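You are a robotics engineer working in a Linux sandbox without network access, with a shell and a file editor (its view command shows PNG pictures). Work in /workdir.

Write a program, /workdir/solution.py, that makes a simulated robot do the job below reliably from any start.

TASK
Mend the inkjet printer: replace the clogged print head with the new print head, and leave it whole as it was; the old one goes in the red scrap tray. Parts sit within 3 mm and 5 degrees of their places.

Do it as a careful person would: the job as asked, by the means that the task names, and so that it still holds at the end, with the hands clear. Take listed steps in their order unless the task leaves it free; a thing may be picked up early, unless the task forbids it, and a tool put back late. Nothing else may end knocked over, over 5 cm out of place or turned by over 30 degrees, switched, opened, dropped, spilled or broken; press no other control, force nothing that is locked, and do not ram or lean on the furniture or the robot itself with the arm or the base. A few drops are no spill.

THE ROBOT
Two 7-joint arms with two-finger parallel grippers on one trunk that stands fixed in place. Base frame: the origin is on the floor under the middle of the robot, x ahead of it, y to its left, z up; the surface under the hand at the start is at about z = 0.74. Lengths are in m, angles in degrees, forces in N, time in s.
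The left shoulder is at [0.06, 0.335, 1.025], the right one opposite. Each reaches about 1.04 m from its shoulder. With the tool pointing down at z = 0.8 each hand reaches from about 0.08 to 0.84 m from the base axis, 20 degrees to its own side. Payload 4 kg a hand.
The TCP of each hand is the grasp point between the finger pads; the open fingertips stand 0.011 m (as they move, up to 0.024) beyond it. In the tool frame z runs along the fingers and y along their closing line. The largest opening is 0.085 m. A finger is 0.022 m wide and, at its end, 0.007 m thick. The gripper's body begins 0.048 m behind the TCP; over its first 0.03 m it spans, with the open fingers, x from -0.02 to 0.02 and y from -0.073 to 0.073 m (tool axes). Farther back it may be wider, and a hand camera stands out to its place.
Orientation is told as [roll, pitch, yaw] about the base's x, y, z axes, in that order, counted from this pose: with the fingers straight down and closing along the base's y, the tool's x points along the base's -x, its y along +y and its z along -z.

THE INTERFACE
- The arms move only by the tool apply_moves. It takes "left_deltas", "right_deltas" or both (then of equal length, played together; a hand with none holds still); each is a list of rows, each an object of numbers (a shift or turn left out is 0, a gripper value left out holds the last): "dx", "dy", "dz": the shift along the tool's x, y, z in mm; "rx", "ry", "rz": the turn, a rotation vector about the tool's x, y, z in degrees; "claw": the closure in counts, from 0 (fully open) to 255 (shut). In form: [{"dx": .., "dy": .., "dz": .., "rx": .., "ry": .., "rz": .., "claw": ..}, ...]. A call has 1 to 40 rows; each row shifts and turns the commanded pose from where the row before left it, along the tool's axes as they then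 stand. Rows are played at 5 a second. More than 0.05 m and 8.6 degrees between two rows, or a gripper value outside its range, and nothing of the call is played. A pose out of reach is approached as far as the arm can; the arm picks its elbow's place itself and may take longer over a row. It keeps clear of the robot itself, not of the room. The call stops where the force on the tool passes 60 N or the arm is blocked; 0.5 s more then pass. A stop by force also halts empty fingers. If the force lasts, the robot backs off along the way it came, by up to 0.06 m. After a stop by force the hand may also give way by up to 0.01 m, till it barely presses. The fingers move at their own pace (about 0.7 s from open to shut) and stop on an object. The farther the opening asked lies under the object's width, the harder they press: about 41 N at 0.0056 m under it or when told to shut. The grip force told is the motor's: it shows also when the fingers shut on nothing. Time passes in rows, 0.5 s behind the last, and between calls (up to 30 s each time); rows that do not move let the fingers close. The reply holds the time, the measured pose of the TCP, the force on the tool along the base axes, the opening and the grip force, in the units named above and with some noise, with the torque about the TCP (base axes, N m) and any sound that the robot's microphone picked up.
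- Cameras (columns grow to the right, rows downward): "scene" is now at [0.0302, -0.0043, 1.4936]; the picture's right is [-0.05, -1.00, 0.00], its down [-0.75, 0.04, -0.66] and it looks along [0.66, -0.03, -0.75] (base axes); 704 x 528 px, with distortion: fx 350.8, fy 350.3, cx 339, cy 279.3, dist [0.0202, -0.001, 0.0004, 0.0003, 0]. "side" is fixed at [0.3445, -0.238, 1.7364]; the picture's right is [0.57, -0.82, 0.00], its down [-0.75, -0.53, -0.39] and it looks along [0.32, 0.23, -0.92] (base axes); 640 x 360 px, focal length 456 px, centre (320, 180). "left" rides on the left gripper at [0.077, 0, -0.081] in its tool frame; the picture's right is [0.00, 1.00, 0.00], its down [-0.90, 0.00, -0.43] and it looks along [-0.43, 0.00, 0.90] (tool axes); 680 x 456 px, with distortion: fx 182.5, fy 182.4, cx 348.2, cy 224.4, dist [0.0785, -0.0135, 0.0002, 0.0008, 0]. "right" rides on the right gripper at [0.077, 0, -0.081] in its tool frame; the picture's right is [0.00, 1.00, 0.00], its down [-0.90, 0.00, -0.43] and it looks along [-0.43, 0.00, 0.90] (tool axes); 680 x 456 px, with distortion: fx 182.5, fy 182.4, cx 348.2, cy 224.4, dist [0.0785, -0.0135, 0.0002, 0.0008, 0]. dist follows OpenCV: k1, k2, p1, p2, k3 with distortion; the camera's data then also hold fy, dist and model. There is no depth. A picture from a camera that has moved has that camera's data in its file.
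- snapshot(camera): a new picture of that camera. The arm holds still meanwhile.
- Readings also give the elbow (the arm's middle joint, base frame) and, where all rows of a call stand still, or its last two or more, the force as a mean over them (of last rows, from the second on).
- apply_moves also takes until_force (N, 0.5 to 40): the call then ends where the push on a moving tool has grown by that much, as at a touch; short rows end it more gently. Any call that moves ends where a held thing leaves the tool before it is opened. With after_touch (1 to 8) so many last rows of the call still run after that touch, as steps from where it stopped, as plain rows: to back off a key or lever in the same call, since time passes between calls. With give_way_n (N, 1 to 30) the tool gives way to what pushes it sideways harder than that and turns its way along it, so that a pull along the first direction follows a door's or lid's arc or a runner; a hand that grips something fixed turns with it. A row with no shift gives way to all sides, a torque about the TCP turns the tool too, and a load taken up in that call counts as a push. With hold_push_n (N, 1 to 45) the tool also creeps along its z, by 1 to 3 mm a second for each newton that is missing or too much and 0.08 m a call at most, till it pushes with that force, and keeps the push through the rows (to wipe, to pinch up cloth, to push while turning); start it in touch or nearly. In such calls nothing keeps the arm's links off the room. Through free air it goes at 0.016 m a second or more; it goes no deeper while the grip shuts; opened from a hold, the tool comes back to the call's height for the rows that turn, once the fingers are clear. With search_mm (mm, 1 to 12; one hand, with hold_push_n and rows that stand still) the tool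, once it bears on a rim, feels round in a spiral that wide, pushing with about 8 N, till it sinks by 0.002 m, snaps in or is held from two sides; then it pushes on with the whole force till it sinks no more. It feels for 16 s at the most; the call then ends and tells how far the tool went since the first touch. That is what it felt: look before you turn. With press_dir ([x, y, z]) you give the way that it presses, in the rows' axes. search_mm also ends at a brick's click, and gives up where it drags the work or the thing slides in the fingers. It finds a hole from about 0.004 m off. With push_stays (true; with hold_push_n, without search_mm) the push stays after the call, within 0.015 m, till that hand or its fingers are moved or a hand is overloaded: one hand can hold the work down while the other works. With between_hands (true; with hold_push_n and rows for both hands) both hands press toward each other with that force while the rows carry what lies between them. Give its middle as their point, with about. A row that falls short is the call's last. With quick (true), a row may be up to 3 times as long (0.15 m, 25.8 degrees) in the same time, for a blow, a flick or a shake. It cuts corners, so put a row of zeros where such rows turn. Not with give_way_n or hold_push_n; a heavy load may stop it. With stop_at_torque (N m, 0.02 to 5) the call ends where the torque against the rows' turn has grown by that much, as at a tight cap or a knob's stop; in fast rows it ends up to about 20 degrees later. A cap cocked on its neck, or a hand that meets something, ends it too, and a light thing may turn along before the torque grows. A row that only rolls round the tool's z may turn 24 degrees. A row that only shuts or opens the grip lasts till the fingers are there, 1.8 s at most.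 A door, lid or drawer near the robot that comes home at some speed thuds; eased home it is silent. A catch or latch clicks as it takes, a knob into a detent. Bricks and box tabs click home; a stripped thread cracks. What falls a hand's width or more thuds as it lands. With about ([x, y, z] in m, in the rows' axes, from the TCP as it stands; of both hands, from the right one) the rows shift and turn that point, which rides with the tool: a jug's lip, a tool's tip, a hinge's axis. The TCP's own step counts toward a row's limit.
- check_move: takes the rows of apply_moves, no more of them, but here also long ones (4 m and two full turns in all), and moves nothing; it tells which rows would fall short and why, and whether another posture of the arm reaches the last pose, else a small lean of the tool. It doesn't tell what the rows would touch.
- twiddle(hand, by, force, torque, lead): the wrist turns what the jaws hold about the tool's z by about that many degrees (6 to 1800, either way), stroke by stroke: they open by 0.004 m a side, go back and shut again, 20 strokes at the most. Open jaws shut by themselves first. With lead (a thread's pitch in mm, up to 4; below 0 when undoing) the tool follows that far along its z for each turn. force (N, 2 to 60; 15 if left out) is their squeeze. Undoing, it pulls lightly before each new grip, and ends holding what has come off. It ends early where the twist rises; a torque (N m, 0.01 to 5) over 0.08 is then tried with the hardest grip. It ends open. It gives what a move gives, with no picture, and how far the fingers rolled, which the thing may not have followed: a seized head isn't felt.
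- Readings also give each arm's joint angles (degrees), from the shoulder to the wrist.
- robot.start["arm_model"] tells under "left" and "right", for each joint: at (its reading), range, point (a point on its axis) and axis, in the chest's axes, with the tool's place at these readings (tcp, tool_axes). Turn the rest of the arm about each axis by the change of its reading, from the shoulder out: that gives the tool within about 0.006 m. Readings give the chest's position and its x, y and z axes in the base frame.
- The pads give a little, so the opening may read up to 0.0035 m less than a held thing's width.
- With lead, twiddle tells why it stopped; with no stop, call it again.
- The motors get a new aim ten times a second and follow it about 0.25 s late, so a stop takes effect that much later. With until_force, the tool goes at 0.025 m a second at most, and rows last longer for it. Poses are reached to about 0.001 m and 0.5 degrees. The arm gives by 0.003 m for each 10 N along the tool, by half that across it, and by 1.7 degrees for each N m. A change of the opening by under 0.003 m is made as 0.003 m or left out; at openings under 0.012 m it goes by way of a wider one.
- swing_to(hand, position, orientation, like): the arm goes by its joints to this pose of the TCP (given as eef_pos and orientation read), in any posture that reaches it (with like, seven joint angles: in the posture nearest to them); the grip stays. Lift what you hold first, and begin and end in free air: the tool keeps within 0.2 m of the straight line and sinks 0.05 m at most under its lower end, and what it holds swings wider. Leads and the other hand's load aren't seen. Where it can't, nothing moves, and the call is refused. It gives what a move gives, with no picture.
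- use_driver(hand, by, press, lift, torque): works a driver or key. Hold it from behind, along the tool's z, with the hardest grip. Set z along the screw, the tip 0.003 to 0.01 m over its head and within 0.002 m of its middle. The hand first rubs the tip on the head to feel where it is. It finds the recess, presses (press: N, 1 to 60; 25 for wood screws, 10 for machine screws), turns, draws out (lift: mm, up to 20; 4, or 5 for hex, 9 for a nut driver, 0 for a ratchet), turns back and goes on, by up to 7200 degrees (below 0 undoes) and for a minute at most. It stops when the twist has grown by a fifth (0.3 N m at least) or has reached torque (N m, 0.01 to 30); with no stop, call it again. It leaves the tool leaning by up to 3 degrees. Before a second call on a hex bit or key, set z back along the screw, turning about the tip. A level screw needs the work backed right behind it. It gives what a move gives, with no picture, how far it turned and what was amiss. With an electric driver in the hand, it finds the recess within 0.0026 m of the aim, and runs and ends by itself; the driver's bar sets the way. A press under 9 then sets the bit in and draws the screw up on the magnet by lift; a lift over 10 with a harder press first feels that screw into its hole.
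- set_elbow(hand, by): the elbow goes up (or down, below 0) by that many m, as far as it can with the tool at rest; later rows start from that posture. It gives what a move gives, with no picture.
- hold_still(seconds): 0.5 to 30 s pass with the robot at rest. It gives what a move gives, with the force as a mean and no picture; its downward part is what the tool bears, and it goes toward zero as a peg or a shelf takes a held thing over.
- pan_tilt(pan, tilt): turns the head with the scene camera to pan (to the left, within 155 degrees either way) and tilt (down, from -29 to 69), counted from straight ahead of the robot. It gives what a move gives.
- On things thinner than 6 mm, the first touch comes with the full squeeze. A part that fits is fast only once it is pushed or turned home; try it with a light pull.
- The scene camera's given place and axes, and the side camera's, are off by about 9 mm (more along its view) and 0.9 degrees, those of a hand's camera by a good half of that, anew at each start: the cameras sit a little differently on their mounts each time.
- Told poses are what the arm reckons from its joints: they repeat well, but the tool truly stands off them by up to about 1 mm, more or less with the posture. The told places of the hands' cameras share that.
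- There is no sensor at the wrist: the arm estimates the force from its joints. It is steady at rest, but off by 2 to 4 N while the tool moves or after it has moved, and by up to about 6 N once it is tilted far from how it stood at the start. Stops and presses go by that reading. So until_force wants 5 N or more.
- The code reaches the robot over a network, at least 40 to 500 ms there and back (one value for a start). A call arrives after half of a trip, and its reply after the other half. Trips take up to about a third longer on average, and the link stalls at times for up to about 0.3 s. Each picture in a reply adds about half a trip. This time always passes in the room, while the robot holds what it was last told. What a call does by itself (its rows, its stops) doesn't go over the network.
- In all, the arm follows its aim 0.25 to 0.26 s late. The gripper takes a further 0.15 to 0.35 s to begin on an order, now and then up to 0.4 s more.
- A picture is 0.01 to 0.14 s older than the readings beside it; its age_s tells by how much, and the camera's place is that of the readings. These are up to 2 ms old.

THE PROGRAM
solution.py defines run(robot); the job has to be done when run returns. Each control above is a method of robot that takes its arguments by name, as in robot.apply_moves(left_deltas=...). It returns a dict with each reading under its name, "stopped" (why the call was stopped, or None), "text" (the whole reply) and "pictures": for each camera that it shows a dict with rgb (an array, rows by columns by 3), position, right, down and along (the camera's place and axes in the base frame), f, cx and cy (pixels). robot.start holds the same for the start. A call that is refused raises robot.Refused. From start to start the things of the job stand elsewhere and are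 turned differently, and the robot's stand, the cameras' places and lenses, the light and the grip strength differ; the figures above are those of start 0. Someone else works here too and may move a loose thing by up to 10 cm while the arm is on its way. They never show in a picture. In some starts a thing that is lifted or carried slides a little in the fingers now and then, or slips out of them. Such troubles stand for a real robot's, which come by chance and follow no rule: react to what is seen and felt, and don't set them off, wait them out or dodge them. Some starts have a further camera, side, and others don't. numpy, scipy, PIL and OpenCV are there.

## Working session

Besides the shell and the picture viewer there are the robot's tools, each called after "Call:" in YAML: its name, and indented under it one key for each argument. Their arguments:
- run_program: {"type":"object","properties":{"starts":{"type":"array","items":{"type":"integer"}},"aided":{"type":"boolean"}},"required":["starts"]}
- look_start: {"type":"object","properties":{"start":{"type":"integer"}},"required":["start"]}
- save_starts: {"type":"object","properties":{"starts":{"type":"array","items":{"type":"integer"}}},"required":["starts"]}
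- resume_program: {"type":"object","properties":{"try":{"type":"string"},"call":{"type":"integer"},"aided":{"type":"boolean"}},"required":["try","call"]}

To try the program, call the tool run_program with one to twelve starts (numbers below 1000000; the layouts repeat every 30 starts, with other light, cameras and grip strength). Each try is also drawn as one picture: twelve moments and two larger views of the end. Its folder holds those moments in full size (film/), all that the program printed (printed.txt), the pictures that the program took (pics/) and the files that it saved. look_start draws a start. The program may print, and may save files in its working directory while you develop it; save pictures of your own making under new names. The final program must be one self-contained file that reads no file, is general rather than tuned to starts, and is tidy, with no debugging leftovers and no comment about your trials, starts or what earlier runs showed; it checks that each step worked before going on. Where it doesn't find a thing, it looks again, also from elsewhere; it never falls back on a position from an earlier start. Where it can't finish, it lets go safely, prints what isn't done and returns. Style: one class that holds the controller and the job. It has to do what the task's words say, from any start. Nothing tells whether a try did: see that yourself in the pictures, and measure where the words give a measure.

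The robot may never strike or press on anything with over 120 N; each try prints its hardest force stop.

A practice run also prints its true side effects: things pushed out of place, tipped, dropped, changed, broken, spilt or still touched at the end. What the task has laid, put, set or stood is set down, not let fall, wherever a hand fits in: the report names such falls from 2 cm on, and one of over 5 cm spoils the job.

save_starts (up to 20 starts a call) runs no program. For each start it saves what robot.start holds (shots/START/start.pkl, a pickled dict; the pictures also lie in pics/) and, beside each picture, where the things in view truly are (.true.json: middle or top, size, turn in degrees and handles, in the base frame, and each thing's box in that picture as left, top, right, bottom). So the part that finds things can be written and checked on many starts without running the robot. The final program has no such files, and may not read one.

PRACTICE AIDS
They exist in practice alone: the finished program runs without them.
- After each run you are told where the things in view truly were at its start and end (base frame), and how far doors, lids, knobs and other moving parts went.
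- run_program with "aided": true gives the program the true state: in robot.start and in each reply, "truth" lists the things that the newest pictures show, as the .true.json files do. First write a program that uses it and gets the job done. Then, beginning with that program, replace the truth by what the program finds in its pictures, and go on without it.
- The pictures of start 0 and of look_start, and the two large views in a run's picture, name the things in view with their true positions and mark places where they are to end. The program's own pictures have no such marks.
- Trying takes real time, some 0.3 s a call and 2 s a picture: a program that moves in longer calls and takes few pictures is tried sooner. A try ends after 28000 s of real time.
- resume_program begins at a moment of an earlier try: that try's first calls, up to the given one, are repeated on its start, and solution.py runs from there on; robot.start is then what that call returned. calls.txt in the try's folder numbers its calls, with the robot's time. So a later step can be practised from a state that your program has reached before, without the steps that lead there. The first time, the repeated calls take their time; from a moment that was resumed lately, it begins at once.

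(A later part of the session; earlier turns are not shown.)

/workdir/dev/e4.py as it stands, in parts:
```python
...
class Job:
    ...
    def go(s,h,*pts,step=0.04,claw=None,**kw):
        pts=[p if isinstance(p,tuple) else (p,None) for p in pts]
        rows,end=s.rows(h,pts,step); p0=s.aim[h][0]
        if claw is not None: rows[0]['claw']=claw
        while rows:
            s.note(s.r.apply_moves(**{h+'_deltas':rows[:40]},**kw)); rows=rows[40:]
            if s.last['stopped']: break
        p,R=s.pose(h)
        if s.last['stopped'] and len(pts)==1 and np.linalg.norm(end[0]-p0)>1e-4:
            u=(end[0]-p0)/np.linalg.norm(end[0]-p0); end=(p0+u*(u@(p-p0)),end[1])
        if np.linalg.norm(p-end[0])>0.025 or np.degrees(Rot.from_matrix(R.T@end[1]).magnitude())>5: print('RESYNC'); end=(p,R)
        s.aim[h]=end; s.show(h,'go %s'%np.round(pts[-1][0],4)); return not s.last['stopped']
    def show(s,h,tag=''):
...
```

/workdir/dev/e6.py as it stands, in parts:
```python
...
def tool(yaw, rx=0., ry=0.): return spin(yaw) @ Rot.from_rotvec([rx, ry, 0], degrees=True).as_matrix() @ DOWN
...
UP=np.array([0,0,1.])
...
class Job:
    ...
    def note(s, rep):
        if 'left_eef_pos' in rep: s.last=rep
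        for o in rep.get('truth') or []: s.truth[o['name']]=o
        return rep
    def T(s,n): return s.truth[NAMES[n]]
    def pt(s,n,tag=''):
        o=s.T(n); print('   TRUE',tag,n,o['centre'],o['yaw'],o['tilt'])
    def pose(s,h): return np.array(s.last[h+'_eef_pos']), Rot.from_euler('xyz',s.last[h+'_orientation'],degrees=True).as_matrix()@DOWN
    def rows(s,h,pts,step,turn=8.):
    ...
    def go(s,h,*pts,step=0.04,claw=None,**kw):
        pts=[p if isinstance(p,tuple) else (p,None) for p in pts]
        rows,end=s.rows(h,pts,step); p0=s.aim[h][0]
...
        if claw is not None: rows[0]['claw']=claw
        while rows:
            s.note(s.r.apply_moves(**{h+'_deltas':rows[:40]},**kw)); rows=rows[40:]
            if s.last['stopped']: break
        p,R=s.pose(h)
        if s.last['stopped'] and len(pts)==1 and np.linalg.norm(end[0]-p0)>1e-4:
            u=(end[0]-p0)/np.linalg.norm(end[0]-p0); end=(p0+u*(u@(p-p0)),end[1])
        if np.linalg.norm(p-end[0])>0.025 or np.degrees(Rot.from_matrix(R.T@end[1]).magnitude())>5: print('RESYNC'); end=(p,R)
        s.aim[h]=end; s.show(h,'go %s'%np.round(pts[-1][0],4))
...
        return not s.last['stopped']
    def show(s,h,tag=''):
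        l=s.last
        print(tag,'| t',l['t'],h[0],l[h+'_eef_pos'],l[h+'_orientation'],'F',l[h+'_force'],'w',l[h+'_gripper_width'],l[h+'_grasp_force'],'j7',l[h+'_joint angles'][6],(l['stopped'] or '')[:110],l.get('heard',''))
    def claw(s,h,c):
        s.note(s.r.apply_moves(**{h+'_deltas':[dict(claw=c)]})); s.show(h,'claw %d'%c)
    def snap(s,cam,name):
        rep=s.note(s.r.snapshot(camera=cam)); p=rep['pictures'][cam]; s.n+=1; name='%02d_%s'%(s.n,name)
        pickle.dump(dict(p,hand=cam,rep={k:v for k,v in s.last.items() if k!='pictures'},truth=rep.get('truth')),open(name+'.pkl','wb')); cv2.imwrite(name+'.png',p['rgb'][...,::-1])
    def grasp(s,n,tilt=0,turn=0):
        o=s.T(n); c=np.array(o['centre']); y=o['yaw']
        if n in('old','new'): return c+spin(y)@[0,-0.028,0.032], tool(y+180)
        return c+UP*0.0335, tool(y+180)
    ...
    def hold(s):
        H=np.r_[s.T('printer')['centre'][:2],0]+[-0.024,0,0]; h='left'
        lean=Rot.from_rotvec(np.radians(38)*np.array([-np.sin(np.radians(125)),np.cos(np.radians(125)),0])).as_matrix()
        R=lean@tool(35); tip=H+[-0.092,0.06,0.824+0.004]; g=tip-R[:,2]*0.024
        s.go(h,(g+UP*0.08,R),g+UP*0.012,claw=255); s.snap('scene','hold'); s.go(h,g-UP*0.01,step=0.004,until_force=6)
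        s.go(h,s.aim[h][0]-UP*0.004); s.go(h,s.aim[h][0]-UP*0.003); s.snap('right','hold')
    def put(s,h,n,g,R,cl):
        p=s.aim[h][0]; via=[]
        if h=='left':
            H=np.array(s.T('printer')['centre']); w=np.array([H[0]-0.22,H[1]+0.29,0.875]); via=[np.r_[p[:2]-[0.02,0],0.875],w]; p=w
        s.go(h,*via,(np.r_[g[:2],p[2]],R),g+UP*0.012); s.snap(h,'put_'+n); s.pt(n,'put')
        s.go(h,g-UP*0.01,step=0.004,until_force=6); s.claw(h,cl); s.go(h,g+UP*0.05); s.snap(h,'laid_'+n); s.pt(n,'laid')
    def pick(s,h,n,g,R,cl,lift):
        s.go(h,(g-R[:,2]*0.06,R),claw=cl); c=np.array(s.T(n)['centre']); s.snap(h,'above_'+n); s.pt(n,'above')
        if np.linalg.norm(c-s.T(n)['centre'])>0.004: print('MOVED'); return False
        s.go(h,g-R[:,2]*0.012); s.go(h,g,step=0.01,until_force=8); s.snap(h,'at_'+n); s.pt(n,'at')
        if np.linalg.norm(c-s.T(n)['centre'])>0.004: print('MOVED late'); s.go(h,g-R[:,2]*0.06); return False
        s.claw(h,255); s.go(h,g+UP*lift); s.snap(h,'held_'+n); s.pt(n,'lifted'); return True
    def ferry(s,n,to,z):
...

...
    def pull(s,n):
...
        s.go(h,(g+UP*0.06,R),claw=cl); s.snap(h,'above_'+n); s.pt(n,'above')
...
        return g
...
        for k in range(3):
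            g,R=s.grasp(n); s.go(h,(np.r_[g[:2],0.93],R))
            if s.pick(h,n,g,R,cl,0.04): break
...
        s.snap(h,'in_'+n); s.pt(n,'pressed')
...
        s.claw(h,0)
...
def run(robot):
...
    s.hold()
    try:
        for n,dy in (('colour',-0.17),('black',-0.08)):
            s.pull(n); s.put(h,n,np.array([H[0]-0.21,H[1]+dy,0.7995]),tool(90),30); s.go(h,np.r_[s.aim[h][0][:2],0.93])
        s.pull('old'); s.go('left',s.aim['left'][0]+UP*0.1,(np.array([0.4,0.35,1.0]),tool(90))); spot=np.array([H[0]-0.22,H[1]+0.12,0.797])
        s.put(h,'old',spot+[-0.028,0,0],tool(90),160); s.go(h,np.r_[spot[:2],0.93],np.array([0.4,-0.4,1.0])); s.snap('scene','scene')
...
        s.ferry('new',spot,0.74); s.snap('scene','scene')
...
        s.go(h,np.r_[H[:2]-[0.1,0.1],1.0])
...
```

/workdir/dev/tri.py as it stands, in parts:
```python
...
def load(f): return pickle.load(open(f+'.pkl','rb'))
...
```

```bash
cd /workdir; python3 - <<'E'
s=open('dev/e4.py').read()
s=s[:s.index('def run(robot)')]
s=s.replace("        s.aim[h]=end; s.show(h,'go %s'%np.round(pts[-1][0],4)); return not s.last['stopped']",
"""        s.aim[h]=end; s.show(h,'go %s'%np.round(pts[-1][0],4))
        if 'left the tool' in (s.last['stopped'] or ''): raise LookupError(h)
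        return not s.last['stopped']""")
s=s.replace("        rows,end=s.rows(h,pts,step); p0=s.aim[h][0]\n","        rows,end=s.rows(h,pts,step); p0=s.aim[h][0]\n        if not kw: rows+=[{'dx':0.}]*2\n")
s+='''
class Job2(Job):
    def F(s,h): return np.array(s.last[h+'_force'])
    def press(s):
        R=s.aim['left'][1]
        s.note(s.r.apply_moves(left_deltas=[{'dx':0.}]*5,hold_push_n=18,press_dir=[float(v) for v in R.T@-UP],push_stays=True)); s.show('left','PRESS'); print(s.last['text'][:300])
    def strain(s,dz,word,limit):
        h='right'; f0=s.f0
        for i in range(18):
            f=s.F(h)-f0; s.go(h,s.aim[h][0]+np.r_[np.clip(f[:2]*0.00015,-.001,.001)+[0.07*dz,0],dz])
            if word in s.last['text']: print('   ',word.upper(),'after',round(f[2],1),'left F',s.last['left_force'],s.last['left_eef_pos']); return True
            if abs(s.F(h)[2])>limit: break
        print('    NO',word); return False
    def pull(s,n):
        h='right'; g,R=s.grasp(n); cl=175 if n=='old' else 50; s.cur=n
        s.go(h,(g+UP*0.06,R),claw=cl); s.snap(h,'above_'+n); s.pt(n,'above')
        s.go(h,g+UP*0.015); s.go(h,g,step=0.01,until_force=8); s.f0=s.F(h); s.claw(h,255); s.press()
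        if not s.strain(0.003,'pop',50): raise SystemExit
        s.go(h,g+UP*0.062,step=0.02); s.snap(h,'held_'+n); s.pt(n,'pulled'); s.pt('printer')
        return g
    def insert(s,n):
        h='right'; cl=160 if n=='new' else 30; s.cur=n
        for k in range(3):
            g,R=s.grasp(n); s.go(h,(np.r_[g[:2],0.93],R))
            if s.pick(h,n,g,R,cl,0.04): break
        g0=np.r_[s.T('printer')['centre'][:2],0]+[-0.024,0,0]+dict(new=[-.028,0,.867],black=[.005,.016,.8835],colour=[.005,-.011,.8835])[n]
        s.go(h,np.r_[g[:2],g0[2]+0.065],(g0+UP*0.065,tool(90)),g0+UP*(0.045 if n=='new' else 0.04 if n=='black' else 0.06)); s.snap(h,'over_'+n); s.pt(n,'over')
        e=np.array(s.T(n)['centre'])-s.aim[h][0]; g0[1]-=e[1]; s.go(h,np.r_[g0[:2],s.aim[h][0][2]])
        s.go(h,g0-UP*0.004,step=0.004,until_force=8); s.f0=s.F(h)
        s.strain(-0.003,'snap',50)
        s.snap(h,'in_'+n); s.pt(n,'pressed')
        s.go(h,s.pose(h)[0]+UP*0.001); s.claw(h,175 if n=='new' else 50); s.go(h,g0+UP*0.06); s.snap(h,'done_'+n); s.pt(n,'done'); s.pt('printer')
    def survey(s,h,c,tag):
        s.claw(h,0)
        for y in (90,170,250):
            s.go(h,(np.r_[c[:2],0.95]-tool(y)[:,0]*0.02,tool(y))); s.snap(h,tag)
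def run(robot):
    s=Job2(robot); h='right'; H=np.array(s.T('old')['centre'])
    s.go('left',(np.array([0.4,0.4,1.0]),tool(90))); s.go(h,(np.array([0.4,-0.45,1.0]),tool(90))); s.snap('scene','scene')
    for y,d in ((90,(0,-.02,1.0)),(180,(-.03,0,.95)),(250,(0,0,.95)),(135,(0,.03,.94))):
        s.go(h,(np.r_[H[:2],0]+d,tool(y))); s.snap(h,'cal')
    s.go(h,(np.r_[H[:2],.95],tool(90)))
    s.hold()
    try:
        for n,dy in (('colour',-0.17),('black',-0.08)):
            s.pull(n); s.put(h,n,np.array([H[0]-0.21,H[1]+dy,0.7995]),tool(90),30); s.go(h,np.r_[s.aim[h][0][:2],0.93])
        s.pull('old'); s.go('left',s.aim['left'][0]+UP*0.1,(np.array([0.4,0.35,1.0]),tool(90))); spot=np.array([H[0]-0.22,H[1]+0.12,0.797])
        s.put(h,'old',spot+[-0.028,0,0],tool(90),160); s.go(h,np.r_[spot[:2],0.93],np.array([0.4,-0.4,1.0])); s.snap('scene','scene')
        s.ferry('old',np.array(s.T('tray')['centre']),0.744); s.cur='new'
        s.ferry('new',spot,0.74); s.snap('scene','scene')
        for n in ('new','black','colour'): s.insert(n)
        s.go(h,np.r_[H[:2]-[0.1,0.1],1.0])
    except LookupError as e:
        h=e.args[0]; p=s.pose(h)[0]; print('DROP',s.cur,h,p); s.go(h,np.r_[p[:2],0.98]); s.snap(h,'drop'); s.snap('scene','drop'); s.pt(s.cur,'dropped')
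        if h=='right': s.go('left',np.r_[s.pose('left')[0][:2],1.0],(np.array([0.4,0.35,1.0]),tool(90)))
        s.survey(h,np.array(s.T(s.cur)['centre']),'drop')
'''
open('dev/e6.py','w').write(s); open('solution.py','w').write(s)
E
```

```text
(no output)
```

Call:
run_program:
  starts: [3,4,5,6,7,8]
  aided: true

```text
start 3: the program ran to its end; ended at 142 s after 100 calls; force stops 0; side effects: none; picture: runs/010_start3/film.png
truly, at the start (base frame, m): new print head middle [0.756, 0.075, 0.765], turned -109.0 degrees; black ink cartridge middle [0.621, -0.174, 0.85], turned -90.0 degrees; colour ink cartridge middle [0.621, -0.201, 0.85], turned -90.0 degrees; clogged print head middle [0.616, -0.19, 0.835], turned -90.0 degrees; scrap tray top [0.57, 0.105, 0.744], turned -90.0 degrees; red scrap tray middle [0.57, 0.105, 0.755], turned -90.0 degrees; inkjet printer middle [0.64, -0.19, 0.802], turned -90.0 degrees; key cap middle [0.523, -0.611, 0.746], turned -116.0 degrees; key cap middle [0.582, -0.612, 0.746], turned -125.0 degrees; key cap middle [0.633, -0.612, 0.746], turned -59.0 degrees; key cap middle [0.527, -0.663, 0.746], turned -79.0 degrees; key cap middle [0.578, -0.665, 0.746], turned -107.0 degrees; key cap middle [0.632, -0.666, 0.746], turned -59.0 degrees
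truly, at the end (base frame, m): new print head middle [0.756, 0.075, 0.765], turned -109.0 degrees; black ink cartridge middle [0.406, -0.269, 0.766], turned -90.0 degrees; colour ink cartridge middle [0.407, -0.359, 0.766], turned -90.0 degrees; clogged print head middle [0.424, 0.044, 0.765], turned -90.0 degrees; scrap tray top [0.57, 0.105, 0.744], turned -90.0 degrees; red scrap tray middle [0.57, 0.105, 0.755], turned -90.0 degrees; key cap middle [0.523, -0.611, 0.746], turned -116.0 degrees; inkjet printer middle [0.64, -0.19, 0.802], turned -90.0 degrees; key cap middle [0.582, -0.612, 0.746], turned -125.0 degrees; key cap middle [0.527, -0.663, 0.746], turned -79.0 degrees; key cap middle [0.633, -0.612, 0.746], turned -59.0 degrees
0.397, -0.07, 0.776] -90.0 0
go [ 0.368 -0.07   0.787] | t 105.7 r [0.3692, -0.07, 0.7979] [0.0, -0.1, 90.2] F [-0.7, -0.9, 2.5] w 0.0084 48.5 j7 -103.9 stopped in row 5 (right hand): the force on the tool changed by as much as was asked; the commanded pose now l 
claw 160 | t 107.1 r [0.3692, -0.07, 0.7979] [0.0, -0.1, 90.2] F [-0.4, -0.2, 1.6] w 0.0311 0.0 j7 -103.9  
go [ 0.368 -0.07   0.847] | t 108.5 r [0.3685, -0.0702, 0.8471] [0.0, -0.1, 90.2] F [0.6, -0.4, 0.5] w 0.0311 0.1 j7 -107.9  
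   TRUE laid old [0.397, -0.071, 0.765] -90.0 0
go [ 0.4 -0.4  1. ] | t 112.2 r [0.4002, -0.4006, 0.9996] [0.0, -0.2, 90.2] F [0.5, -1.1, 0.7] w 0.0311 0.0 j7 -67.8  
ferry old (0, 0, 0)
go [ 0.329 -0.071  0.92 ] | t 117.9 l [0.3292, -0.071, 0.9154] [0.1, 0.1, -89.9] F [-0.2, -0.5, 0.7] w 0.0 38.6 j7 -139.6  
go [ 0.369 -0.071  0.857] | t 119.3 l [0.369, -0.071, 0.8526] [0.1, 0.1, -90.0] F [0.0, -1.1, 0.7] w 0.0318 0.0 j7 -134.6  
   TRUE above old [0.397, -0.071, 0.765] -90.0 0
go [ 0.369 -0.071  0.809] | t 120.8 l [0.3695, -0.0708, 0.8043] [0.1, 0.1, -89.9] F [-1.2, -1.1, -0.2] w 0.0318 0.0 j7 -133.5  
go [ 0.369 -0.071  0.797] | t 121.9 l [0.3688, -0.07, 0.7922] [0.1, 0.1, -90.0] F [-0.2, -1.7, 0.2] w 0.0318 0.1 j7 -133.2  
   TRUE at old [0.397, -0.071, 0.765] -90.0 0
claw 255 | t 123.4 l [0.3695, -0.0708, 0.7928] [0.1, 0.1, -90.0] F [0.4, -2.1, 0.7] w 0.0084 49.1 j7 -133.2  
go [ 0.369 -0.071  0.852] | t 124.8 l [0.369, -0.0704, 0.8478] [0.1, 0.1, -90.0] F [0.4, -1.7, -1.1] w 0.0084 48.7 j7 -134.1  
   TRUE lifted old [0.397, -0.07, 0.82] -90.0 0
to 135
RESYNC
go [0.5898 0.1248 0.813 ] | t 126.8 l [0.4233, 0.1004, 0.8715] [-0.1, 0.1, -92.3] F [0.3, -2.0, 0.6] w 0.0 39.7 j7 -111.4 stopped in row 7 (left hand): the held thing left the tool; the commanded pose is now the measured one 
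DROP old left [0.4233 0.1004 0.8715]
go [0.4233 0.1004 0.98  ] | t 128.4 l [0.4226, 0.1009, 0.9803] [-0.1, 0.3, -92.3] F [-0.3, -0.4, 0.0] w 0.0 39.3 j7 -114.3  
   TRUE dropped old [0.424, 0.044, 0.765] -90.0 0
claw 0 | t 130.2 l [0.4225, 0.1009, 0.98] [-0.1, 0.3, -92.3] F [-0.2, -0.5, -0.1] w 0.0851 0.1 j7 -114.3  
go [0.424 0.064 0.95 ] | t 135.8 l [0.4235, 0.0639, 0.9497] [0.0, -0.1, 89.8] F [-0.4, -1.2, -0.2] w 0.0851 0.0 j7 43.1  
go [0.4043 0.0475 0.95  ] | t 138.9 l [0.4044, 0.0476, 0.9501] [0.0, 0.0, 169.8] F [-0.5, -1.5, 0.0] w 0.0851 0.0 j7 -31.5  
go [0.4172 0.0252 0.95  ] | t 142.1 l [0.4168, 0.0253, 0.9499] [0.2, 0.0, -110.1] F [-0.7, -0.9, 0.5] w 0.0851 0.0 j7 -104.7

start 4: the program ran to its end; ended at 274 s after 188 calls; force stops 0; side effects: none; picture: runs/010_start4/film.png
truly, at the start (base frame, m): new print head middle [0.71, 0.175, 0.765], turned -101.0 degrees; black ink cartridge middle [0.621, -0.124, 0.85], turned -90.0 degrees; colour ink cartridge middle [0.621, -0.151, 0.85], turned -90.0 degrees; clogged print head middle [0.616, -0.14, 0.835], turned -90.0 degrees; scrap tray top [0.57, 0.155, 0.744], turned -90.0 degrees; red scrap tray middle [0.57, 0.155, 0.755], turned -90.0 degrees; inkjet printer middle [0.64, -0.14, 0.802], turned -90.0 degrees
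truly, at the end (base frame, m): new print head middle [0.616, -0.14, 0.835], turned -90.0 degrees; black ink cartridge middle [0.621, -0.124, 0.85], turned -90.0 degrees; colour ink cartridge middle [0.621, -0.151, 0.85], turned -90.0 degrees; clogged print head middle [0.57, 0.155, 0.769], turned 135.0 degrees; scrap tray top [0.57, 0.155, 0.744], turned -90.0 degrees; inkjet printer middle [0.64, -0.14, 0.802], turned -90.0 degrees; red scrap tray middle [0.57, 0.155, 0.755], turned -90.0 degrees; key cap middle [0.523, -0.561, 0.746], turned -116.0 degrees; key cap middle [0.582, -0.562, 0.746], turned -125.0 degrees; key cap middle [0.633, -0.562, 0.746], turned -59.0 degrees; key cap middle [0.527, -0.613, 0.746], turned -79.0 degrees
7, 0.5, 0.7] w 0.0688 0.0 j7 -85.9  
go [ 0.406  -0.31    0.8595] | t 248.3 r [0.4057, -0.3108, 0.8573] [0.0, -0.1, 90.1] F [0.1, 0.9, -0.7] w 0.0748 0.0 j7 -81.4  
   TRUE above colour [0.406, -0.31, 0.766] -90.0 0
go [ 0.406  -0.31    0.8115] | t 249.8 r [0.4058, -0.3106, 0.8098] [-0.1, -0.1, 90.1] F [-0.4, 0.6, 2.1] w 0.0748 0.0 j7 -77.7  
go [ 0.406  -0.31    0.7995] | t 250.9 r [0.4062, -0.3105, 0.7975] [0.0, -0.1, 90.0] F [0.3, -0.4, 0.0] w 0.0748 0.1 j7 -76.8  
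   TRUE at colour [0.406, -0.31, 0.766] -90.0 0
claw 255 | t 253.0 r [0.4063, -0.3104, 0.798] [-0.1, -0.1, 90.1] F [0.3, -0.2, 0.0] w 0.0532 41.2 j7 -76.8  
go [ 0.406  -0.31    0.8395] | t 254.4 r [0.4064, -0.3103, 0.8376] [-0.1, -0.1, 90.1] F [2.2, -0.4, -1.5] w 0.0532 41.4 j7 -81.0  
   TRUE lifted colour [0.406, -0.31, 0.806] -90.0 0
go [ 0.621  -0.151   0.9435] | t 257.8 r [0.621, -0.1519, 0.9421] [-0.1, -0.1, 90.1] F [-0.8, -0.6, 0.8] w 0.0532 41.7 j7 -100.2  
   TRUE over colour [0.621, -0.151, 0.91] -90.0 0
go [ 0.621  -0.151   0.9435] | t 259.2 r [0.6209, -0.1521, 0.9423] [-0.1, -0.1, 90.1] F [-0.8, -0.5, 0.8] w 0.0532 42.1 j7 -100.2  
go [ 0.621  -0.151   0.8795] | t 263.2 r [0.6215, -0.1517, 0.8834] [-0.2, -0.2, 90.1] F [-0.6, 0.0, 7.8] w 0.0532 42.1 j7 -99.3  
go [ 0.6208 -0.151   0.8765] | t 264.4 r [0.6216, -0.1516, 0.8833] [-0.3, -0.2, 90.1] F [-1.3, -0.6, 11.9] w 0.0532 41.8 j7 -99.3  
go [ 0.6205 -0.1511  0.8735] | t 265.6 r [0.6217, -0.1516, 0.8833] [-0.3, -0.2, 90.1] F [-2.7, -1.1, 16.3] w 0.0532 41.6 j7 -99.3  
go [ 0.62   -0.1513  0.8705] | t 266.8 r [0.6215, -0.1518, 0.8832] [-0.5, -0.4, 90.1] F [-2.6, -0.3, 20.3] w 0.0532 41.5 j7 -99.1  
go [ 0.6194 -0.1513  0.8675] | t 268.0 r [0.6213, -0.1516, 0.882] [-0.2, -0.2, 90.1] F [-4.0, -1.7, 23.5] w 0.0532 41.9 j7 -99.3  snap
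    SNAP after 12.5 left F [-0.8, 0.3, -0.6] [0.3982, 0.3502, 0.9997]
   TRUE pressed colour [0.621, -0.151, 0.85] -90.0 0
go [ 0.6213 -0.1516  0.883 ] | t 269.5 r [0.6214, -0.1516, 0.882] [-0.1, -0.2, 90.1] F [-0.4, 2.4, 2.6] w 0.0532 41.5 j7 -99.3  
claw 50 | t 271.1 r [0.6215, -0.1528, 0.8809] [-0.1, -0.2, 90.1] F [-1.2, -0.3, 0.3] w 0.0691 0.0 j7 -99.2  
go [ 0.621  -0.151   0.9435] | t 272.4 r [0.6211, -0.1517, 0.9416] [-0.1, -0.2, 90.1] F [0.8, 0.2, -1.1] w 0.0691 0.2 j7 -100.1  
   TRUE done colour [0.621, -0.151, 0.85] -90.0 0
   TRUE  printer [0.64, -0.14, 0.802] -90.0 0
go [ 0.516 -0.24   1.   ] | t 274.4 r [0.5157, -0.2408, 0.9975] [-0.1, -0.2, 90.1] F [1.6, -1.8, 0.9] w 0.0691 0.1 j7 -93.8

start 5: the program ran to its end; ended at 73 s after 42 calls; force stops 0; side effects: inkjet is still touched; ink colour is still touched; picture: runs/010_start5/film.png
truly, at the start (base frame, m): new print head middle [0.757, 0.181, 0.765], turned 16.0 degrees; black ink cartridge middle [0.671, -0.074, 0.85], turned -90.0 degrees; colour ink cartridge middle [0.671, -0.101, 0.85], turned -90.0 degrees; clogged print head middle [0.666, -0.09, 0.835], turned -90.0 degrees; scrap tray top [0.62, 0.205, 0.744], turned -90.0 degrees; inkjet printer middle [0.69, -0.09, 0.802], turned -90.0 degrees; red scrap tray middle [0.62, 0.205, 0.755], turned -90.0 degrees; key cap middle [0.573, -0.512, 0.746], turned -116.0 degrees
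truly, at the end (base frame, m): new print head middle [0.757, 0.181, 0.765], turned 16.0 degrees; black ink cartridge middle [0.671, -0.074, 0.85], turned -90.0 degrees; colour ink cartridge middle [0.671, -0.101, 0.85], turned -90.0 degrees; clogged print head middle [0.666, -0.09, 0.835], turned -90.0 degrees; scrap tray top [0.62, 0.205, 0.744], turned -90.0 degrees; inkjet printer middle [0.69, -0.09, 0.802], turned -90.0 degrees; red scrap tray middle [0.62, 0.205, 0.755], turned -90.0 degrees; leaflet middle [0.947, 0.212, 0.873], turned -89.0 degrees; key cap middle [0.682, -0.512, 0.746], turned -59.0 degrees; key cap middle [0.632, -0.512, 0.746], turned -125.0 degrees; key cap middle [0.573, -0.512, 0.746], turned -116.0 degrees
width: 0.0
left_grasp_force: 36.0
left_joint angles: [5.7, 43.8, 
go [ 0.6715 -0.101   0.8865] | t 49.0 r [0.6714, -0.1011, 0.8828] [0.1, -0.1, 90.1] F [-2.8, 0.3, -2.6] w 0.0533 44.4 j7 -110.4  
go [ 0.6715 -0.1011  0.8895] | t 50.4 r [0.6715, -0.1011, 0.8828] [0.1, -0.1, 90.1] F [-3.7, 0.5, -9.3] w 0.0533 43.6 j7 -110.4  
go [ 0.6714 -0.1012  0.8925] | t 51.8 r [0.6711, -0.101, 0.8828] [0.1, -0.1, 90.1] F [0.7, 1.9, -12.9] w 0.0533 44.5 j7 -110.4  
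go [ 0.672  -0.101   0.8955] | t 53.1 r [0.6712, -0.101, 0.8828] [0.1, -0.1, 90.1] F [-0.4, 1.8, -12.8] w 0.0533 44.5 j7 -110.4  
go [ 0.6724 -0.1009  0.8985] | t 54.5 r [0.6712, -0.101, 0.8828] [0.2, -0.1, 90.1] F [0.5, 2.5, -13.4] w 0.0533 44.7 j7 -110.4  
go [ 0.6729 -0.1006  0.9015] | t 55.8 r [0.6712, -0.101, 0.8828] [0.2, 0.0, 90.1] F [-1.4, 2.0, -14.2] w 0.0533 44.5 j7 -110.4  
go [ 0.6731 -0.1005  0.9045] | t 57.2 r [0.6712, -0.101, 0.8828] [0.3, 0.0, 90.1] F [-0.6, 2.2, -12.5] w 0.0533 44.4 j7 -110.4  
go [ 0.6735 -0.1003  0.9075] | t 58.5 r [0.6712, -0.1009, 0.8828] [0.4, 0.2, 90.0] F [2.3, 2.4, -17.2] w 0.0533 44.1 j7 -110.5  
RESYNC
go [ 0.6743 -0.1     0.9105] | t 59.9 r [0.6713, -0.1009, 0.8829] [0.6, 0.3, 90.1] F [3.5, 2.3, -17.2] w 0.0533 45.0 j7 -110.5  
go [ 0.6723 -0.1007  0.8859] | t 61.8 r [0.6713, -0.1009, 0.883] [0.8, 0.4, 90.1] F [-0.7, 0.0, 0.8] w 0.0533 44.2 j7 -110.4 stopped in row 3 (right hand): the arm was blocked; the commanded pose is now the measured one 
go [ 0.6717 -0.101   0.886 ] | t 63.1 r [0.6714, -0.1009, 0.883] [0.9, 0.4, 90.1] F [-2.6, -0.3, -4.0] w 0.0533 45.0 j7 -110.4  
go [ 0.6717 -0.1012  0.889 ] | t 64.5 r [0.6714, -0.1009, 0.883] [0.9, 0.4, 90.1] F [-2.8, 0.0, -9.1] w 0.0533 45.0 j7 -110.4  
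go [ 0.6718 -0.1013  0.892 ] | t 65.8 r [0.6714, -0.1009, 0.883] [0.9, 0.4, 90.1] F [-1.0, 2.7, -10.4] w 0.0533 44.9 j7 -110.4  
go [ 0.6721 -0.1011  0.895 ] | t 67.2 r [0.6714, -0.1009, 0.883] [0.9, 0.4, 90.1] F [0.3, 2.0, -10.6] w 0.0533 45.1 j7 -110.4  
go [ 0.6726 -0.1009  0.898 ] | t 68.5 r [0.6714, -0.1009, 0.883] [0.9, 0.5, 90.1] F [-0.2, 2.0, -11.5] w 0.0533 44.6 j7 -110.4  
go [ 0.673  -0.1007  0.901 ] | t 69.9 r [0.6714, -0.1009, 0.8831] [1.1, 0.6, 90.1] F [2.4, 1.6, -13.6] w 0.0533 44.9 j7 -110.4  
go [ 0.6738 -0.1006  0.904 ] | t 71.3 r [0.6714, -0.1009, 0.8831] [1.2, 0.6, 90.1] F [1.6, 3.3, -14.3] w 0.0533 44.7 j7 -110.4  
go [ 0.6745 -0.1003  0.907 ] | t 72.8 r [0.6715, -0.1008, 0.8832] [1.4, 0.7, 90.1] F [-1.2, 2.4, -10.1] w 0.0533 44.7 j7 -110.4  
    NO pop

start 6: the program ran to its end; ended at 65 s after 42 calls; force stops 0; side effects: inkjet is still touched; ink colour is still touched; picture: runs/010_start6/film.png
truly, at the start (base frame, m): new print head middle [0.797, 0.048, 0.765], turned 118.0 degrees; black ink cartridge middle [0.671, -0.224, 0.85], turned -90.0 degrees; colour ink cartridge middle [0.671, -0.251, 0.85], turned -90.0 degrees; clogged print head middle [0.666, -0.24, 0.835], turned -90.0 degrees; scrap tray top [0.62, 0.055, 0.744], turned -90.0 degrees; red scrap tray middle [0.62, 0.055, 0.755], turned -90.0 degrees
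truly, at the end (base frame, m): new print head middle [0.797, 0.048, 0.765], turned 118.0 degrees; black ink cartridge middle [0.671, -0.224, 0.85], turned -90.0 degrees; colour ink cartridge middle [0.671, -0.251, 0.85], turned -90.0 degrees; clogged print head middle [0.666, -0.24, 0.835], turned -90.0 degrees; scrap tray top [0.62, 0.055, 0.744], turned -90.0 degrees; inkjet printer middle [0.69, -0.24, 0.802], turned -90.0 degrees; red scrap tray middle [0.62, 0.055, 0.755], turned -90.0 degrees; key cap middle [0.682, -0.662, 0.746], turned -59.0 degrees; key cap middle [0.632, -0.662, 0.746], turned -125.0 degrees; leaflet middle [0.963, 0.076, 0.873], turned -90.0 degrees; key cap middle [0.573, -0.662, 0.746], turned -116.0 degrees

left_joint angles: [30.2, 48.1,
go [ 0.6708 -0.251   0.8865] | t 44.3 r [0.6711, -0.2495, 0.8822] [0.1, -0.1, 90.1] F [0.6, -0.9, -3.3] w 0.0532 51.3 j7 -115.4  
go [ 0.6707 -0.2511  0.8895] | t 45.5 r [0.6712, -0.2496, 0.8822] [0.1, -0.1, 90.2] F [0.7, -0.4, -10.4] w 0.0532 52.1 j7 -115.5  
go [ 0.6707 -0.2511  0.8925] | t 46.6 r [0.6712, -0.2496, 0.8822] [0.1, -0.1, 90.1] F [0.7, -0.6, -14.2] w 0.0532 51.1 j7 -115.5  
go [ 0.6706 -0.2511  0.8955] | t 47.8 r [0.6711, -0.2496, 0.8822] [0.1, -0.1, 90.1] F [5.3, -0.5, -19.1] w 0.0532 51.5 j7 -115.6  
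go [ 0.6712 -0.251   0.8985] | t 49.0 r [0.6712, -0.2496, 0.8822] [0.1, -0.1, 90.2] F [5.4, -1.1, -20.2] w 0.0532 51.3 j7 -115.6  
go [ 0.6719 -0.2511  0.9015] | t 50.1 r [0.6712, -0.2496, 0.8823] [0.2, -0.1, 90.1] F [2.0, -1.4, -17.5] w 0.0532 51.5 j7 -115.5  
go [ 0.672  -0.2512  0.9045] | t 51.3 r [0.6712, -0.2496, 0.8823] [0.3, -0.1, 90.1] F [3.8, -2.2, -18.5] w 0.0532 51.1 j7 -115.5  
RESYNC
go [ 0.6724 -0.2515  0.9075] | t 52.4 r [0.6712, -0.2496, 0.8823] [0.3, -0.2, 90.2] F [6.3, -0.9, -21.7] w 0.0532 50.9 j7 -115.5  
go [ 0.672  -0.2496  0.8853] | t 53.6 r [0.6713, -0.2496, 0.8824] [0.5, -0.2, 90.2] F [6.2, -1.6, -22.6] w 0.0532 51.0 j7 -115.4  
go [ 0.6727 -0.2498  0.8883] | t 54.7 r [0.6714, -0.2496, 0.8826] [0.8, -0.2, 90.1] F [4.1, -2.2, -22.1] w 0.0532 50.8 j7 -115.2  
go [ 0.6732 -0.25    0.8913] | t 55.9 r [0.6714, -0.2497, 0.8826] [1.0, -0.3, 90.1] F [6.8, -2.8, -22.5] w 0.0532 51.4 j7 -115.1  
go [ 0.674  -0.2504  0.8943] | t 57.6 r [0.6715, -0.2495, 0.8826] [1.2, -0.4, 90.1] F [0.5, -4.8, -2.9] w 0.0532 52.5 j7 -115.0 stopped in row 3 (right hand): the arm was blocked; the commanded pose is now the measured one 
go [ 0.6707 -0.2497  0.8858] | t 58.7 r [0.6714, -0.2496, 0.8826] [1.2, -0.5, 90.1] F [3.1, -1.2, -7.8] w 0.0532 51.5 j7 -115.0  
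go [ 0.671  -0.2498  0.8888] | t 59.9 r [0.6714, -0.2496, 0.8826] [1.2, -0.5, 90.1] F [4.3, -0.6, -11.8] w 0.0532 51.5 j7 -115.0  
go [ 0.6715 -0.2498  0.8918] | t 61.1 r [0.6715, -0.2496, 0.8826] [1.2, -0.5, 90.1] F [3.5, -0.6, -16.4] w 0.0532 51.5 j7 -115.0  
go [ 0.6718 -0.2498  0.8948] | t 62.2 r [0.6715, -0.2497, 0.8826] [1.2, -0.5, 90.1] F [4.5, -0.2, -20.0] w 0.0532 51.3 j7 -115.1  
go [ 0.6723 -0.2498  0.8978] | t 63.4 r [0.6715, -0.2496, 0.8826] [1.3, -0.5, 90.1] F [2.1, -1.6, -21.8] w 0.0532 52.2 j7 -115.1  
go [ 0.6725 -0.2499  0.9008] | t 64.6 r [0.6715, -0.2497, 0.8826] [1.4, -0.6, 90.1] F [2.7, -0.7, -17.8] w 0.0532 52.1 j7 -115.0  
    NO pop

start 7: the program ran to its end; ended at 75 s after 42 calls; force stops 0; side effects: inkjet is still touched; ink colour is still touched; picture: runs/010_start7/film.png
truly, at the start (base frame, m): new print head middle [0.785, 0.155, 0.765], turned -21.0 degrees; black ink cartridge middle [0.671, -0.124, 0.85], turned -90.0 degrees; colour ink cartridge middle [0.671, -0.151, 0.85], turned -90.0 degrees; clogged print head middle [0.666, -0.14, 0.835], turned -90.0 degrees; scrap tray top [0.62, 0.155, 0.744], turned -90.0 degrees; red scrap tray middle [0.62, 0.155, 0.755], turned -90.0 degrees; inkjet printer middle [0.69, -0.14, 0.802], turned -90.0 degrees; key cap middle [0.573, -0.561, 0.746], turned -116.0 degrees
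truly, at the end (base frame, m): new print head middle [0.785, 0.155, 0.765], turned -21.0 degrees; black ink cartridge middle [0.671, -0.124, 0.85], turned -90.0 degrees; colour ink cartridge middle [0.671, -0.151, 0.85], turned -90.0 degrees; clogged print head middle [0.666, -0.14, 0.835], turned -90.0 degrees; scrap tray top [0.62, 0.155, 0.744], turned -90.0 degrees; inkjet printer middle [0.69, -0.14, 0.802], turned -90.0 degrees; red scrap tray middle [0.62, 0.155, 0.755], turned -90.0 degrees; key cap middle [0.683, -0.562, 0.746], turned -59.0 degrees; key cap middle [0.632, -0.562, 0.746], turned -125.0 degrees; key cap middle [0.573, -0.561, 0.746], turned -116.0 degrees

left_grasp_force: 40.6
left_joint angles: [15.3, 44.3,
go [ 0.6714 -0.1511  0.8865] | t 50.3 r [0.6712, -0.15, 0.8852] [-0.2, -0.1, 90.2] F [2.3, 0.4, -4.5] w 0.0532 50.2 j7 -115.3  
go [ 0.672  -0.1512  0.8895] | t 51.7 r [0.6712, -0.15, 0.8852] [-0.2, -0.1, 90.2] F [-1.2, 0.1, -14.0] w 0.0532 49.3 j7 -115.2  
go [ 0.6721 -0.1512  0.8925] | t 53.0 r [0.6713, -0.1501, 0.8853] [-0.2, -0.1, 90.2] F [-1.4, 2.2, -19.3] w 0.0532 49.3 j7 -115.2  
go [ 0.6721 -0.151   0.8955] | t 54.5 r [0.6713, -0.1501, 0.8853] [-0.1, -0.1, 90.2] F [-0.9, 1.2, -19.0] w 0.0532 49.3 j7 -115.2  
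go [ 0.6722 -0.1509  0.8985] | t 55.9 r [0.6713, -0.1501, 0.8853] [-0.1, -0.1, 90.2] F [1.1, 1.0, -19.8] w 0.0532 49.6 j7 -115.2  
go [ 0.6726 -0.1508  0.9015] | t 57.2 r [0.6713, -0.1501, 0.8853] [-0.1, -0.1, 90.2] F [2.9, 1.3, -20.3] w 0.0532 49.5 j7 -115.2  
go [ 0.6733 -0.1507  0.9045] | t 58.6 r [0.6713, -0.15, 0.8853] [0.0, -0.1, 90.1] F [4.0, 2.3, -22.7] w 0.0532 49.5 j7 -115.1  
go [ 0.6742 -0.1505  0.9075] | t 60.0 r [0.6714, -0.15, 0.8854] [0.3, -0.1, 90.1] F [1.5, 3.0, -19.5] w 0.0532 49.0 j7 -115.0  
RESYNC
go [ 0.6747 -0.1501  0.9105] | t 61.4 r [0.6714, -0.15, 0.8855] [0.4, -0.1, 90.1] F [4.6, 0.7, -22.1] w 0.0532 50.0 j7 -114.9  
go [ 0.6723 -0.15    0.8885] | t 62.8 r [0.6715, -0.15, 0.8857] [0.8, 0.0, 90.1] F [-1.7, -3.6, -15.8] w 0.0532 49.2 j7 -114.8  
go [ 0.6723 -0.1506  0.8915] | t 64.7 r [0.6714, -0.1498, 0.8857] [0.9, 0.0, 90.1] F [-1.6, -1.8, -5.5] w 0.0532 49.3 j7 -114.5 stopped in row 3 (right hand): the arm was blocked; the commanded pose is now the measured one 
go [ 0.6724 -0.1498  0.8888] | t 66.1 r [0.6714, -0.1498, 0.8857] [0.9, 0.0, 90.1] F [0.1, -1.0, -9.8] w 0.0532 49.7 j7 -114.5  
go [ 0.6726 -0.15    0.8918] | t 67.5 r [0.6714, -0.1498, 0.8857] [0.9, 0.0, 90.1] F [1.4, 0.9, -14.5] w 0.0532 49.8 j7 -114.5  
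go [ 0.6731 -0.15    0.8948] | t 68.9 r [0.6715, -0.1498, 0.8857] [0.9, 0.0, 90.1] F [-1.7, 2.2, -17.1] w 0.0532 49.3 j7 -114.5  
go [ 0.6731 -0.1497  0.8978] | t 70.3 r [0.6715, -0.1498, 0.8857] [0.9, 0.0, 90.1] F [-0.5, 1.2, -18.5] w 0.0532 49.9 j7 -114.5  
go [ 0.6733 -0.1496  0.9008] | t 71.7 r [0.6715, -0.1498, 0.8857] [0.9, 0.0, 90.1] F [1.2, 0.6, -18.2] w 0.0532 48.9 j7 -114.5  
go [ 0.6737 -0.1496  0.9038] | t 73.1 r [0.6715, -0.1498, 0.8857] [0.9, 0.0, 90.1] F [2.8, 1.5, -20.1] w 0.0532 49.4 j7 -114.5  
go [ 0.6744 -0.1495  0.9068] | t 74.5 r [0.6715, -0.1498, 0.8858] [1.1, 0.0, 90.1] F [1.4, 0.7, -16.5] w 0.0532 49.2 j7 -114.4  
    NO pop

start 8: the program ran to its end; ended at 290 s after 211 calls; force stops 0; side effects: none; picture: runs/010_start8/film.png
truly, at the start (base frame, m): new print head middle [0.741, 0.202, 0.765], turned 49.0 degrees; black ink cartridge middle [0.621, -0.074, 0.85], turned -90.0 degrees; colour ink cartridge middle [0.621, -0.101, 0.85], turned -90.0 degrees; clogged print head middle [0.616, -0.09, 0.835], turned -90.0 degrees; scrap tray top [0.57, 0.205, 0.744], turned -90.0 degrees; red scrap tray middle [0.57, 0.205, 0.755], turned -90.0 degrees; inkjet printer middle [0.64, -0.09, 0.802], turned -90.0 degrees
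truly, at the end (base frame, m): new print head middle [0.616, -0.09, 0.835], turned -90.0 degrees; black ink cartridge middle [0.621, -0.074, 0.85], turned -90.0 degrees; colour ink cartridge middle [0.621, -0.101, 0.85], turned -90.0 degrees; clogged print head middle [0.569, 0.204, 0.769], turned 135.0 degrees; scrap tray top [0.57, 0.205, 0.744], turned -90.0 degrees; inkjet printer middle [0.64, -0.09, 0.802], turned -90.0 degrees; red scrap tray middle [0.57, 0.205, 0.755], turned -90.0 degrees; key cap middle [0.523, -0.511, 0.746], turned -116.0 degrees; key cap middle [0.582, -0.512, 0.746], turned -125.0 degrees; key cap middle [0.633, -0.512, 0.746], turned -59.0 degrees
.261, 0.766] -90.0 0
claw 255 | t 266.1 r [0.4055, -0.2613, 0.7991] [0.0, -0.4, 90.0] F [0.4, 0.6, 2.5] w 0.0532 37.8 j7 -106.3  
go [ 0.406  -0.261   0.8395] | t 267.5 r [0.406, -0.2614, 0.8392] [0.0, -0.4, 90.0] F [-0.5, 0.2, 2.2] w 0.0532 37.8 j7 -105.0  
   TRUE lifted colour [0.406, -0.261, 0.806] -90.0 0
go [ 0.621  -0.101   0.9435] | t 270.9 r [0.6205, -0.1009, 0.9433] [0.0, -0.1, 90.1] F [0.1, 1.5, 2.3] w 0.0532 37.2 j7 -115.3  
   TRUE over colour [0.621, -0.1, 0.91] -90.0 0
go [ 0.621  -0.102   0.9435] | t 272.2 r [0.6209, -0.1022, 0.9433] [0.0, -0.1, 90.0] F [1.1, 1.5, 1.8] w 0.0532 37.5 j7 -115.2  
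go [ 0.621  -0.102   0.8795] | t 276.3 r [0.6209, -0.1019, 0.8846] [0.0, -0.2, 90.0] F [0.1, -0.6, 3.4] w 0.0532 37.9 j7 -115.4 stopped in row 17 (right hand): the force on the tool changed by as much as was asked; the commanded pose now  
go [ 0.6208 -0.102   0.8816] | t 277.4 r [0.6212, -0.1018, 0.8846] [0.0, -0.2, 90.0] F [-0.9, -0.6, 7.9] w 0.0532 37.3 j7 -115.4  
go [ 0.6204 -0.102   0.8786] | t 278.6 r [0.6213, -0.1016, 0.8845] [-0.2, -0.2, 90.0] F [-0.9, -0.9, 11.9] w 0.0532 37.6 j7 -115.4  
go [ 0.6201 -0.102   0.8756] | t 279.8 r [0.6212, -0.1015, 0.8845] [-0.4, -0.3, 90.0] F [-1.0, -1.1, 15.5] w 0.0532 37.0 j7 -115.4  
go [ 0.6197 -0.1021  0.8726] | t 281.0 r [0.6212, -0.1017, 0.8844] [-0.4, -0.4, 90.1] F [-2.1, -1.2, 19.6] w 0.0532 37.8 j7 -115.3  
go [ 0.6192 -0.1022  0.8696] | t 282.2 r [0.621, -0.1016, 0.8843] [-0.6, -0.3, 90.0] F [-1.9, -2.0, 23.2] w 0.0532 37.9 j7 -115.5  
go [ 0.6186 -0.1024  0.8666] | t 283.4 r [0.621, -0.1017, 0.8843] [-0.7, -0.4, 90.0] F [-2.3, -1.5, 25.8] w 0.0532 38.3 j7 -115.4  
go [ 0.6181 -0.1026  0.8636] | t 284.6 r [0.6211, -0.1018, 0.8833] [-0.5, -0.4, 90.0] F [-1.5, -3.0, 30.3] w 0.0532 38.3 j7 -115.3  snap
    SNAP after 22.4 left F [-0.1, 1.0, 0.4] [0.3984, 0.3492, 1.0001]
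   TRUE pressed colour [0.621, -0.101, 0.85] -90.0 0
go [ 0.6211 -0.1018  0.8843] | t 285.9 r [0.6214, -0.1018, 0.8834] [-0.2, -0.4, 90.0] F [3.4, 0.7, 1.3] w 0.0532 37.3 j7 -115.1  
claw 50 | t 287.1 r [0.6202, -0.1021, 0.8846] [-0.2, -0.4, 90.0] F [0.0, 0.8, 2.6] w 0.0692 0.1 j7 -115.2  
go [ 0.621  -0.102   0.9435] | t 288.4 r [0.6211, -0.1026, 0.9435] [-0.2, -0.4, 90.0] F [0.3, -0.4, 1.2] w 0.0692 0.1 j7 -114.5  
   TRUE done colour [0.621, -0.101, 0.85] -90.0 0
   TRUE  printer [0.64, -0.09, 0.802] -90.0 0
go [ 0.516 -0.19   1.   ] | t 290.4 r [0.5161, -0.1905, 0.9998] [0.1, -0.2, 90.1] F [1.3, 0.2, 0.6] w 0.0692 0.0 j7 -109.2
```

```bash
cd /workdir; for n in 3 4 8; do echo == $n; grep -E "POP|SNAP|NO |MOVED|PRESS" runs/010_start$n/printed.txt | cut -c1-200; done; grep -A22 PRESS runs/010_start5/printed.txt | head -30 | cut -c1-200; python3 - <<'E'
import pickle,json
s=pickle.load(open('shots/5/start.pkl','rb'))
print(json.dumps(s['arm_model']['right']))
E
```

```text
== 3
PRESS | t 38.9 l [0.5158, -0.1177, 0.8443] [-38.7, -0.1, 34.8] F [-5.4, 5.6, 18.1] w 0.0 38.6 j7 94.3  
    POP after -26.4 left F [-5.3, 5.4, 17.9] [0.5159, -0.1177, 0.8443]
PRESS | t 65.8 l [0.516, -0.1178, 0.8443] [-38.7, -0.1, 34.8] F [-5.1, 5.4, 17.7] w 0.0 38.5 j7 94.3  
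    POP after -19.9 left F [-4.9, 5.2, 17.9] [0.516, -0.1178, 0.8443]
PRESS | t 89.1 l [0.516, -0.1178, 0.8443] [-38.8, -0.1, 34.9] F [-4.8, 5.9, 19.0] w 0.0 38.4 j7 94.1  
    POP after -18.5 left F [-4.1, 5.1, 17.5] [0.516, -0.1179, 0.8443]
== 4
PRESS | t 43.5 l [0.5151, -0.0681, 0.8451] [-38.9, 0.0, 34.7] F [-5.2, 10.4, 17.8] w 0.0 33.7 j7 89.1  
    POP after -19.1 left F [-5.1, 10.4, 18.2] [0.5151, -0.0681, 0.8451]
PRESS | t 69.8 l [0.5152, -0.0682, 0.8451] [-38.9, 0.0, 34.7] F [-5.0, 9.9, 17.6] w 0.0 33.6 j7 89.1  
    POP after -18.3 left F [-4.8, 10.1, 17.6] [0.5153, -0.0682, 0.8451]
PRESS | t 93.3 l [0.5153, -0.0683, 0.8451] [-38.9, 0.0, 34.7] F [-4.9, 10.4, 18.4] w 0.0 33.5 j7 89.1  
    POP after -18.3 left F [-5.1, 8.8, 17.4] [0.5155, -0.0683, 0.8452]
    NO snap
    SNAP after 21.5 left F [-1.0, -1.0, -1.1] [0.3978, 0.3506, 0.9999]
    SNAP after 12.5 left F [-0.8, 0.3, -0.6] [0.3982, 0.3502, 0.9997]
== 8
PRESS | t 42.9 l [0.5161, -0.018, 0.8459] [-38.9, 0.0, 34.9] F [-4.9, 5.5, 17.9] w 0.0 26.9 j7 65.7  
    POP after -13.6 left F [-4.5, 5.5, 17.9] [0.5162, -0.0181, 0.8459]
PRESS | t 69.2 l [0.5163, -0.0182, 0.8458] [-39.0, 0.0, 34.9] F [-3.4, 5.4, 17.4] w 0.0 27.1 j7 65.7  
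    POP after -23.4 left F [-1.9, 5.1, 16.3] [0.5164, -0.0183, 0.8459]
PRESS | t 102.5 l [0.5164, -0.0184, 0.8457] [-39.0, 0.0, 34.9] F [-3.3, 5.9, 17.8] w 0.0 27.6 j7 65.7  
    POP after -16.4 left F [-2.7, 5.8, 17.1] [0.5164, -0.0185, 0.8457]
MOVED late
    NO snap
    SNAP after 34.2 left F [-0.1, 2.0, -0.5] [0.3982, 0.3493, 1.0001]
    SNAP after 22.4 left F [-0.1, 1.0, 0.4] [0.3984, 0.3492, 1.0001]
PRESS | t 47.7 l [0.5656, -0.0182, 0.8453] [-38.6, 0.0, 34.7] F [-8.5, 6.0, 18.6] w 0.0 36.0 j7 102.3  
t: 47.7
left_eef_pos: [0.5656, -0.0182, 0.8453]
left_orientation: [-38.6, 0.0, 34.7]
left_force: [-8.5, 6.0, 18.6]
left_mean force: [-7.69, 5.31, 16.77]
left_still pressing with: 18
left_wrist_torque: [-0.39, 0.07, -0.01]
left_gripper_width: 0.0
left_grasp_force: 36.0
left_joint angles: [5.7, 43.8, 
go [ 0.6715 -0.101   0.8865] | t 49.0 r [0.6714, -0.1011, 0.8828] [0.1, -0.1, 90.1] F [-2.8, 0.3, -2.6] w 0.0533 44.4 j7 -110.4  
go [ 0.6715 -0.1011  0.8895] | t 50.4 r [0.6715, -0.1011, 0.8828] [0.1, -0.1, 90.1] F [-3.7, 0.5, -9.3] w 0.0533 43.6 j7 -110.4  
go [ 0.6714 -0.1012  0.8925] | t 51.8 r [0.6711, -0.101, 0.8828] [0.1, -0.1, 90.1] F [0.7, 1.9, -12.9] w 0.0533 44.5 j7 -110.4  
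go [ 0.672  -0.101   0.8955] | t 53.1 r [0.6712, -0.101, 0.8828] [0.1, -0.1, 90.1] F [-0.4, 1.8, -12.8] w 0.0533 44.5 j7 -110.4  
go [ 0.6724 -0.1009  0.8985] | t 54.5 r [0.6712, -0.101, 0.8828] [0.2, -0.1, 90.1] F [0.5, 2.5, -13.4] w 0.0533 44.7 j7 -110.4  
go [ 0.6729 -0.1006  0.9015] | t 55.8 r [0.6712, -0.101, 0.8828] [0.2, 0.0, 90.1] F [-1.4, 2.0, -14.2] w 0.0533 44.5 j7 -110.4  
go [ 0.6731 -0.1005  0.9045] | t 57.2 r [0.6712, -0.101, 0.8828] [0.3, 0.0, 90.1] F [-0.6, 2.2, -12.5] w 0.0533 44.4 j7 -110.4  
go [ 0.6735 -0.1003  0.9075] | t 58.5 r [0.6712, -0.1009, 0.8828] [0.4, 0.2, 90.0] F [2.3, 2.4, -17.2] w 0.0533 44.1 j7 -110.5  
RESYNC
go [ 0.6743 -0.1     0.9105] | t 59.9 r [0.6713, -0.1009, 0.8829] [0.6, 0.3, 90.1] F [3.5, 2.3, -17.2] w 0.0533 45.0 j7 -110.5  
go [ 0.6723 -0.1007  0.8859] | t 61.8 r [0.6713, -0.1009, 0.883] [0.8, 0.4, 90.1] F [-0.7, 0.0, 0.8] w 0.0533 44.2 j7 -110.4 stopped in row 3 (right hand): the arm was blocked; the commanded pose is n
go [ 0.6717 -0.101   0.886 ] | t 63.1 r [0.6714, -0.1009, 0.883] [0.9, 0.4, 90.1] F [-2.6, -0.3, -4.0] w 0.0533 45.0 j7 -110.4  
{"at": [-9.53, 30.93, -47.09, 77.86, 22.45, 80.67, 142.99], "range": [[-175.0, 175.0], [-126.0, 126.0], [-175.0, 175.0], [2.0, 145.0], [-175.0, 175.0], [-117.0, 117.0], [-175.0, 175.0]], "point": [[0.06, -0.33, -0.1284], [0.0591, -0.3353, 0.0], [0.1647, -0.3595, 0.1805], [0.2681, -0.3724, 0.3633], [0.4292, -0.2437, 0.332], [0.5126, -0.1807, 0.3148], [0.5125, -0.1806, 0.1474]], "axis": [[0.0, 0.0, 1.0], [0.1655, 0.9862, 0.0], [-0.507, 0.0851, -0.8578], [-0.5069, 0.7754, 0.3765], [-0.7881, -0.5938, 0.1618], [-0.6018, 0.7986, -0.0004], [-0.0005, 0.0001, 1.0]], "slides": [false, false, false, false, false, false, false], "tcp": [0.5126, -0.1806, 0.0053], "tool_axes": [[-1.0, 0.0001, -0.0005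], [0.0001, 1.0, -0.0001], [0.0005, -0.0001, -1.0]]}
```

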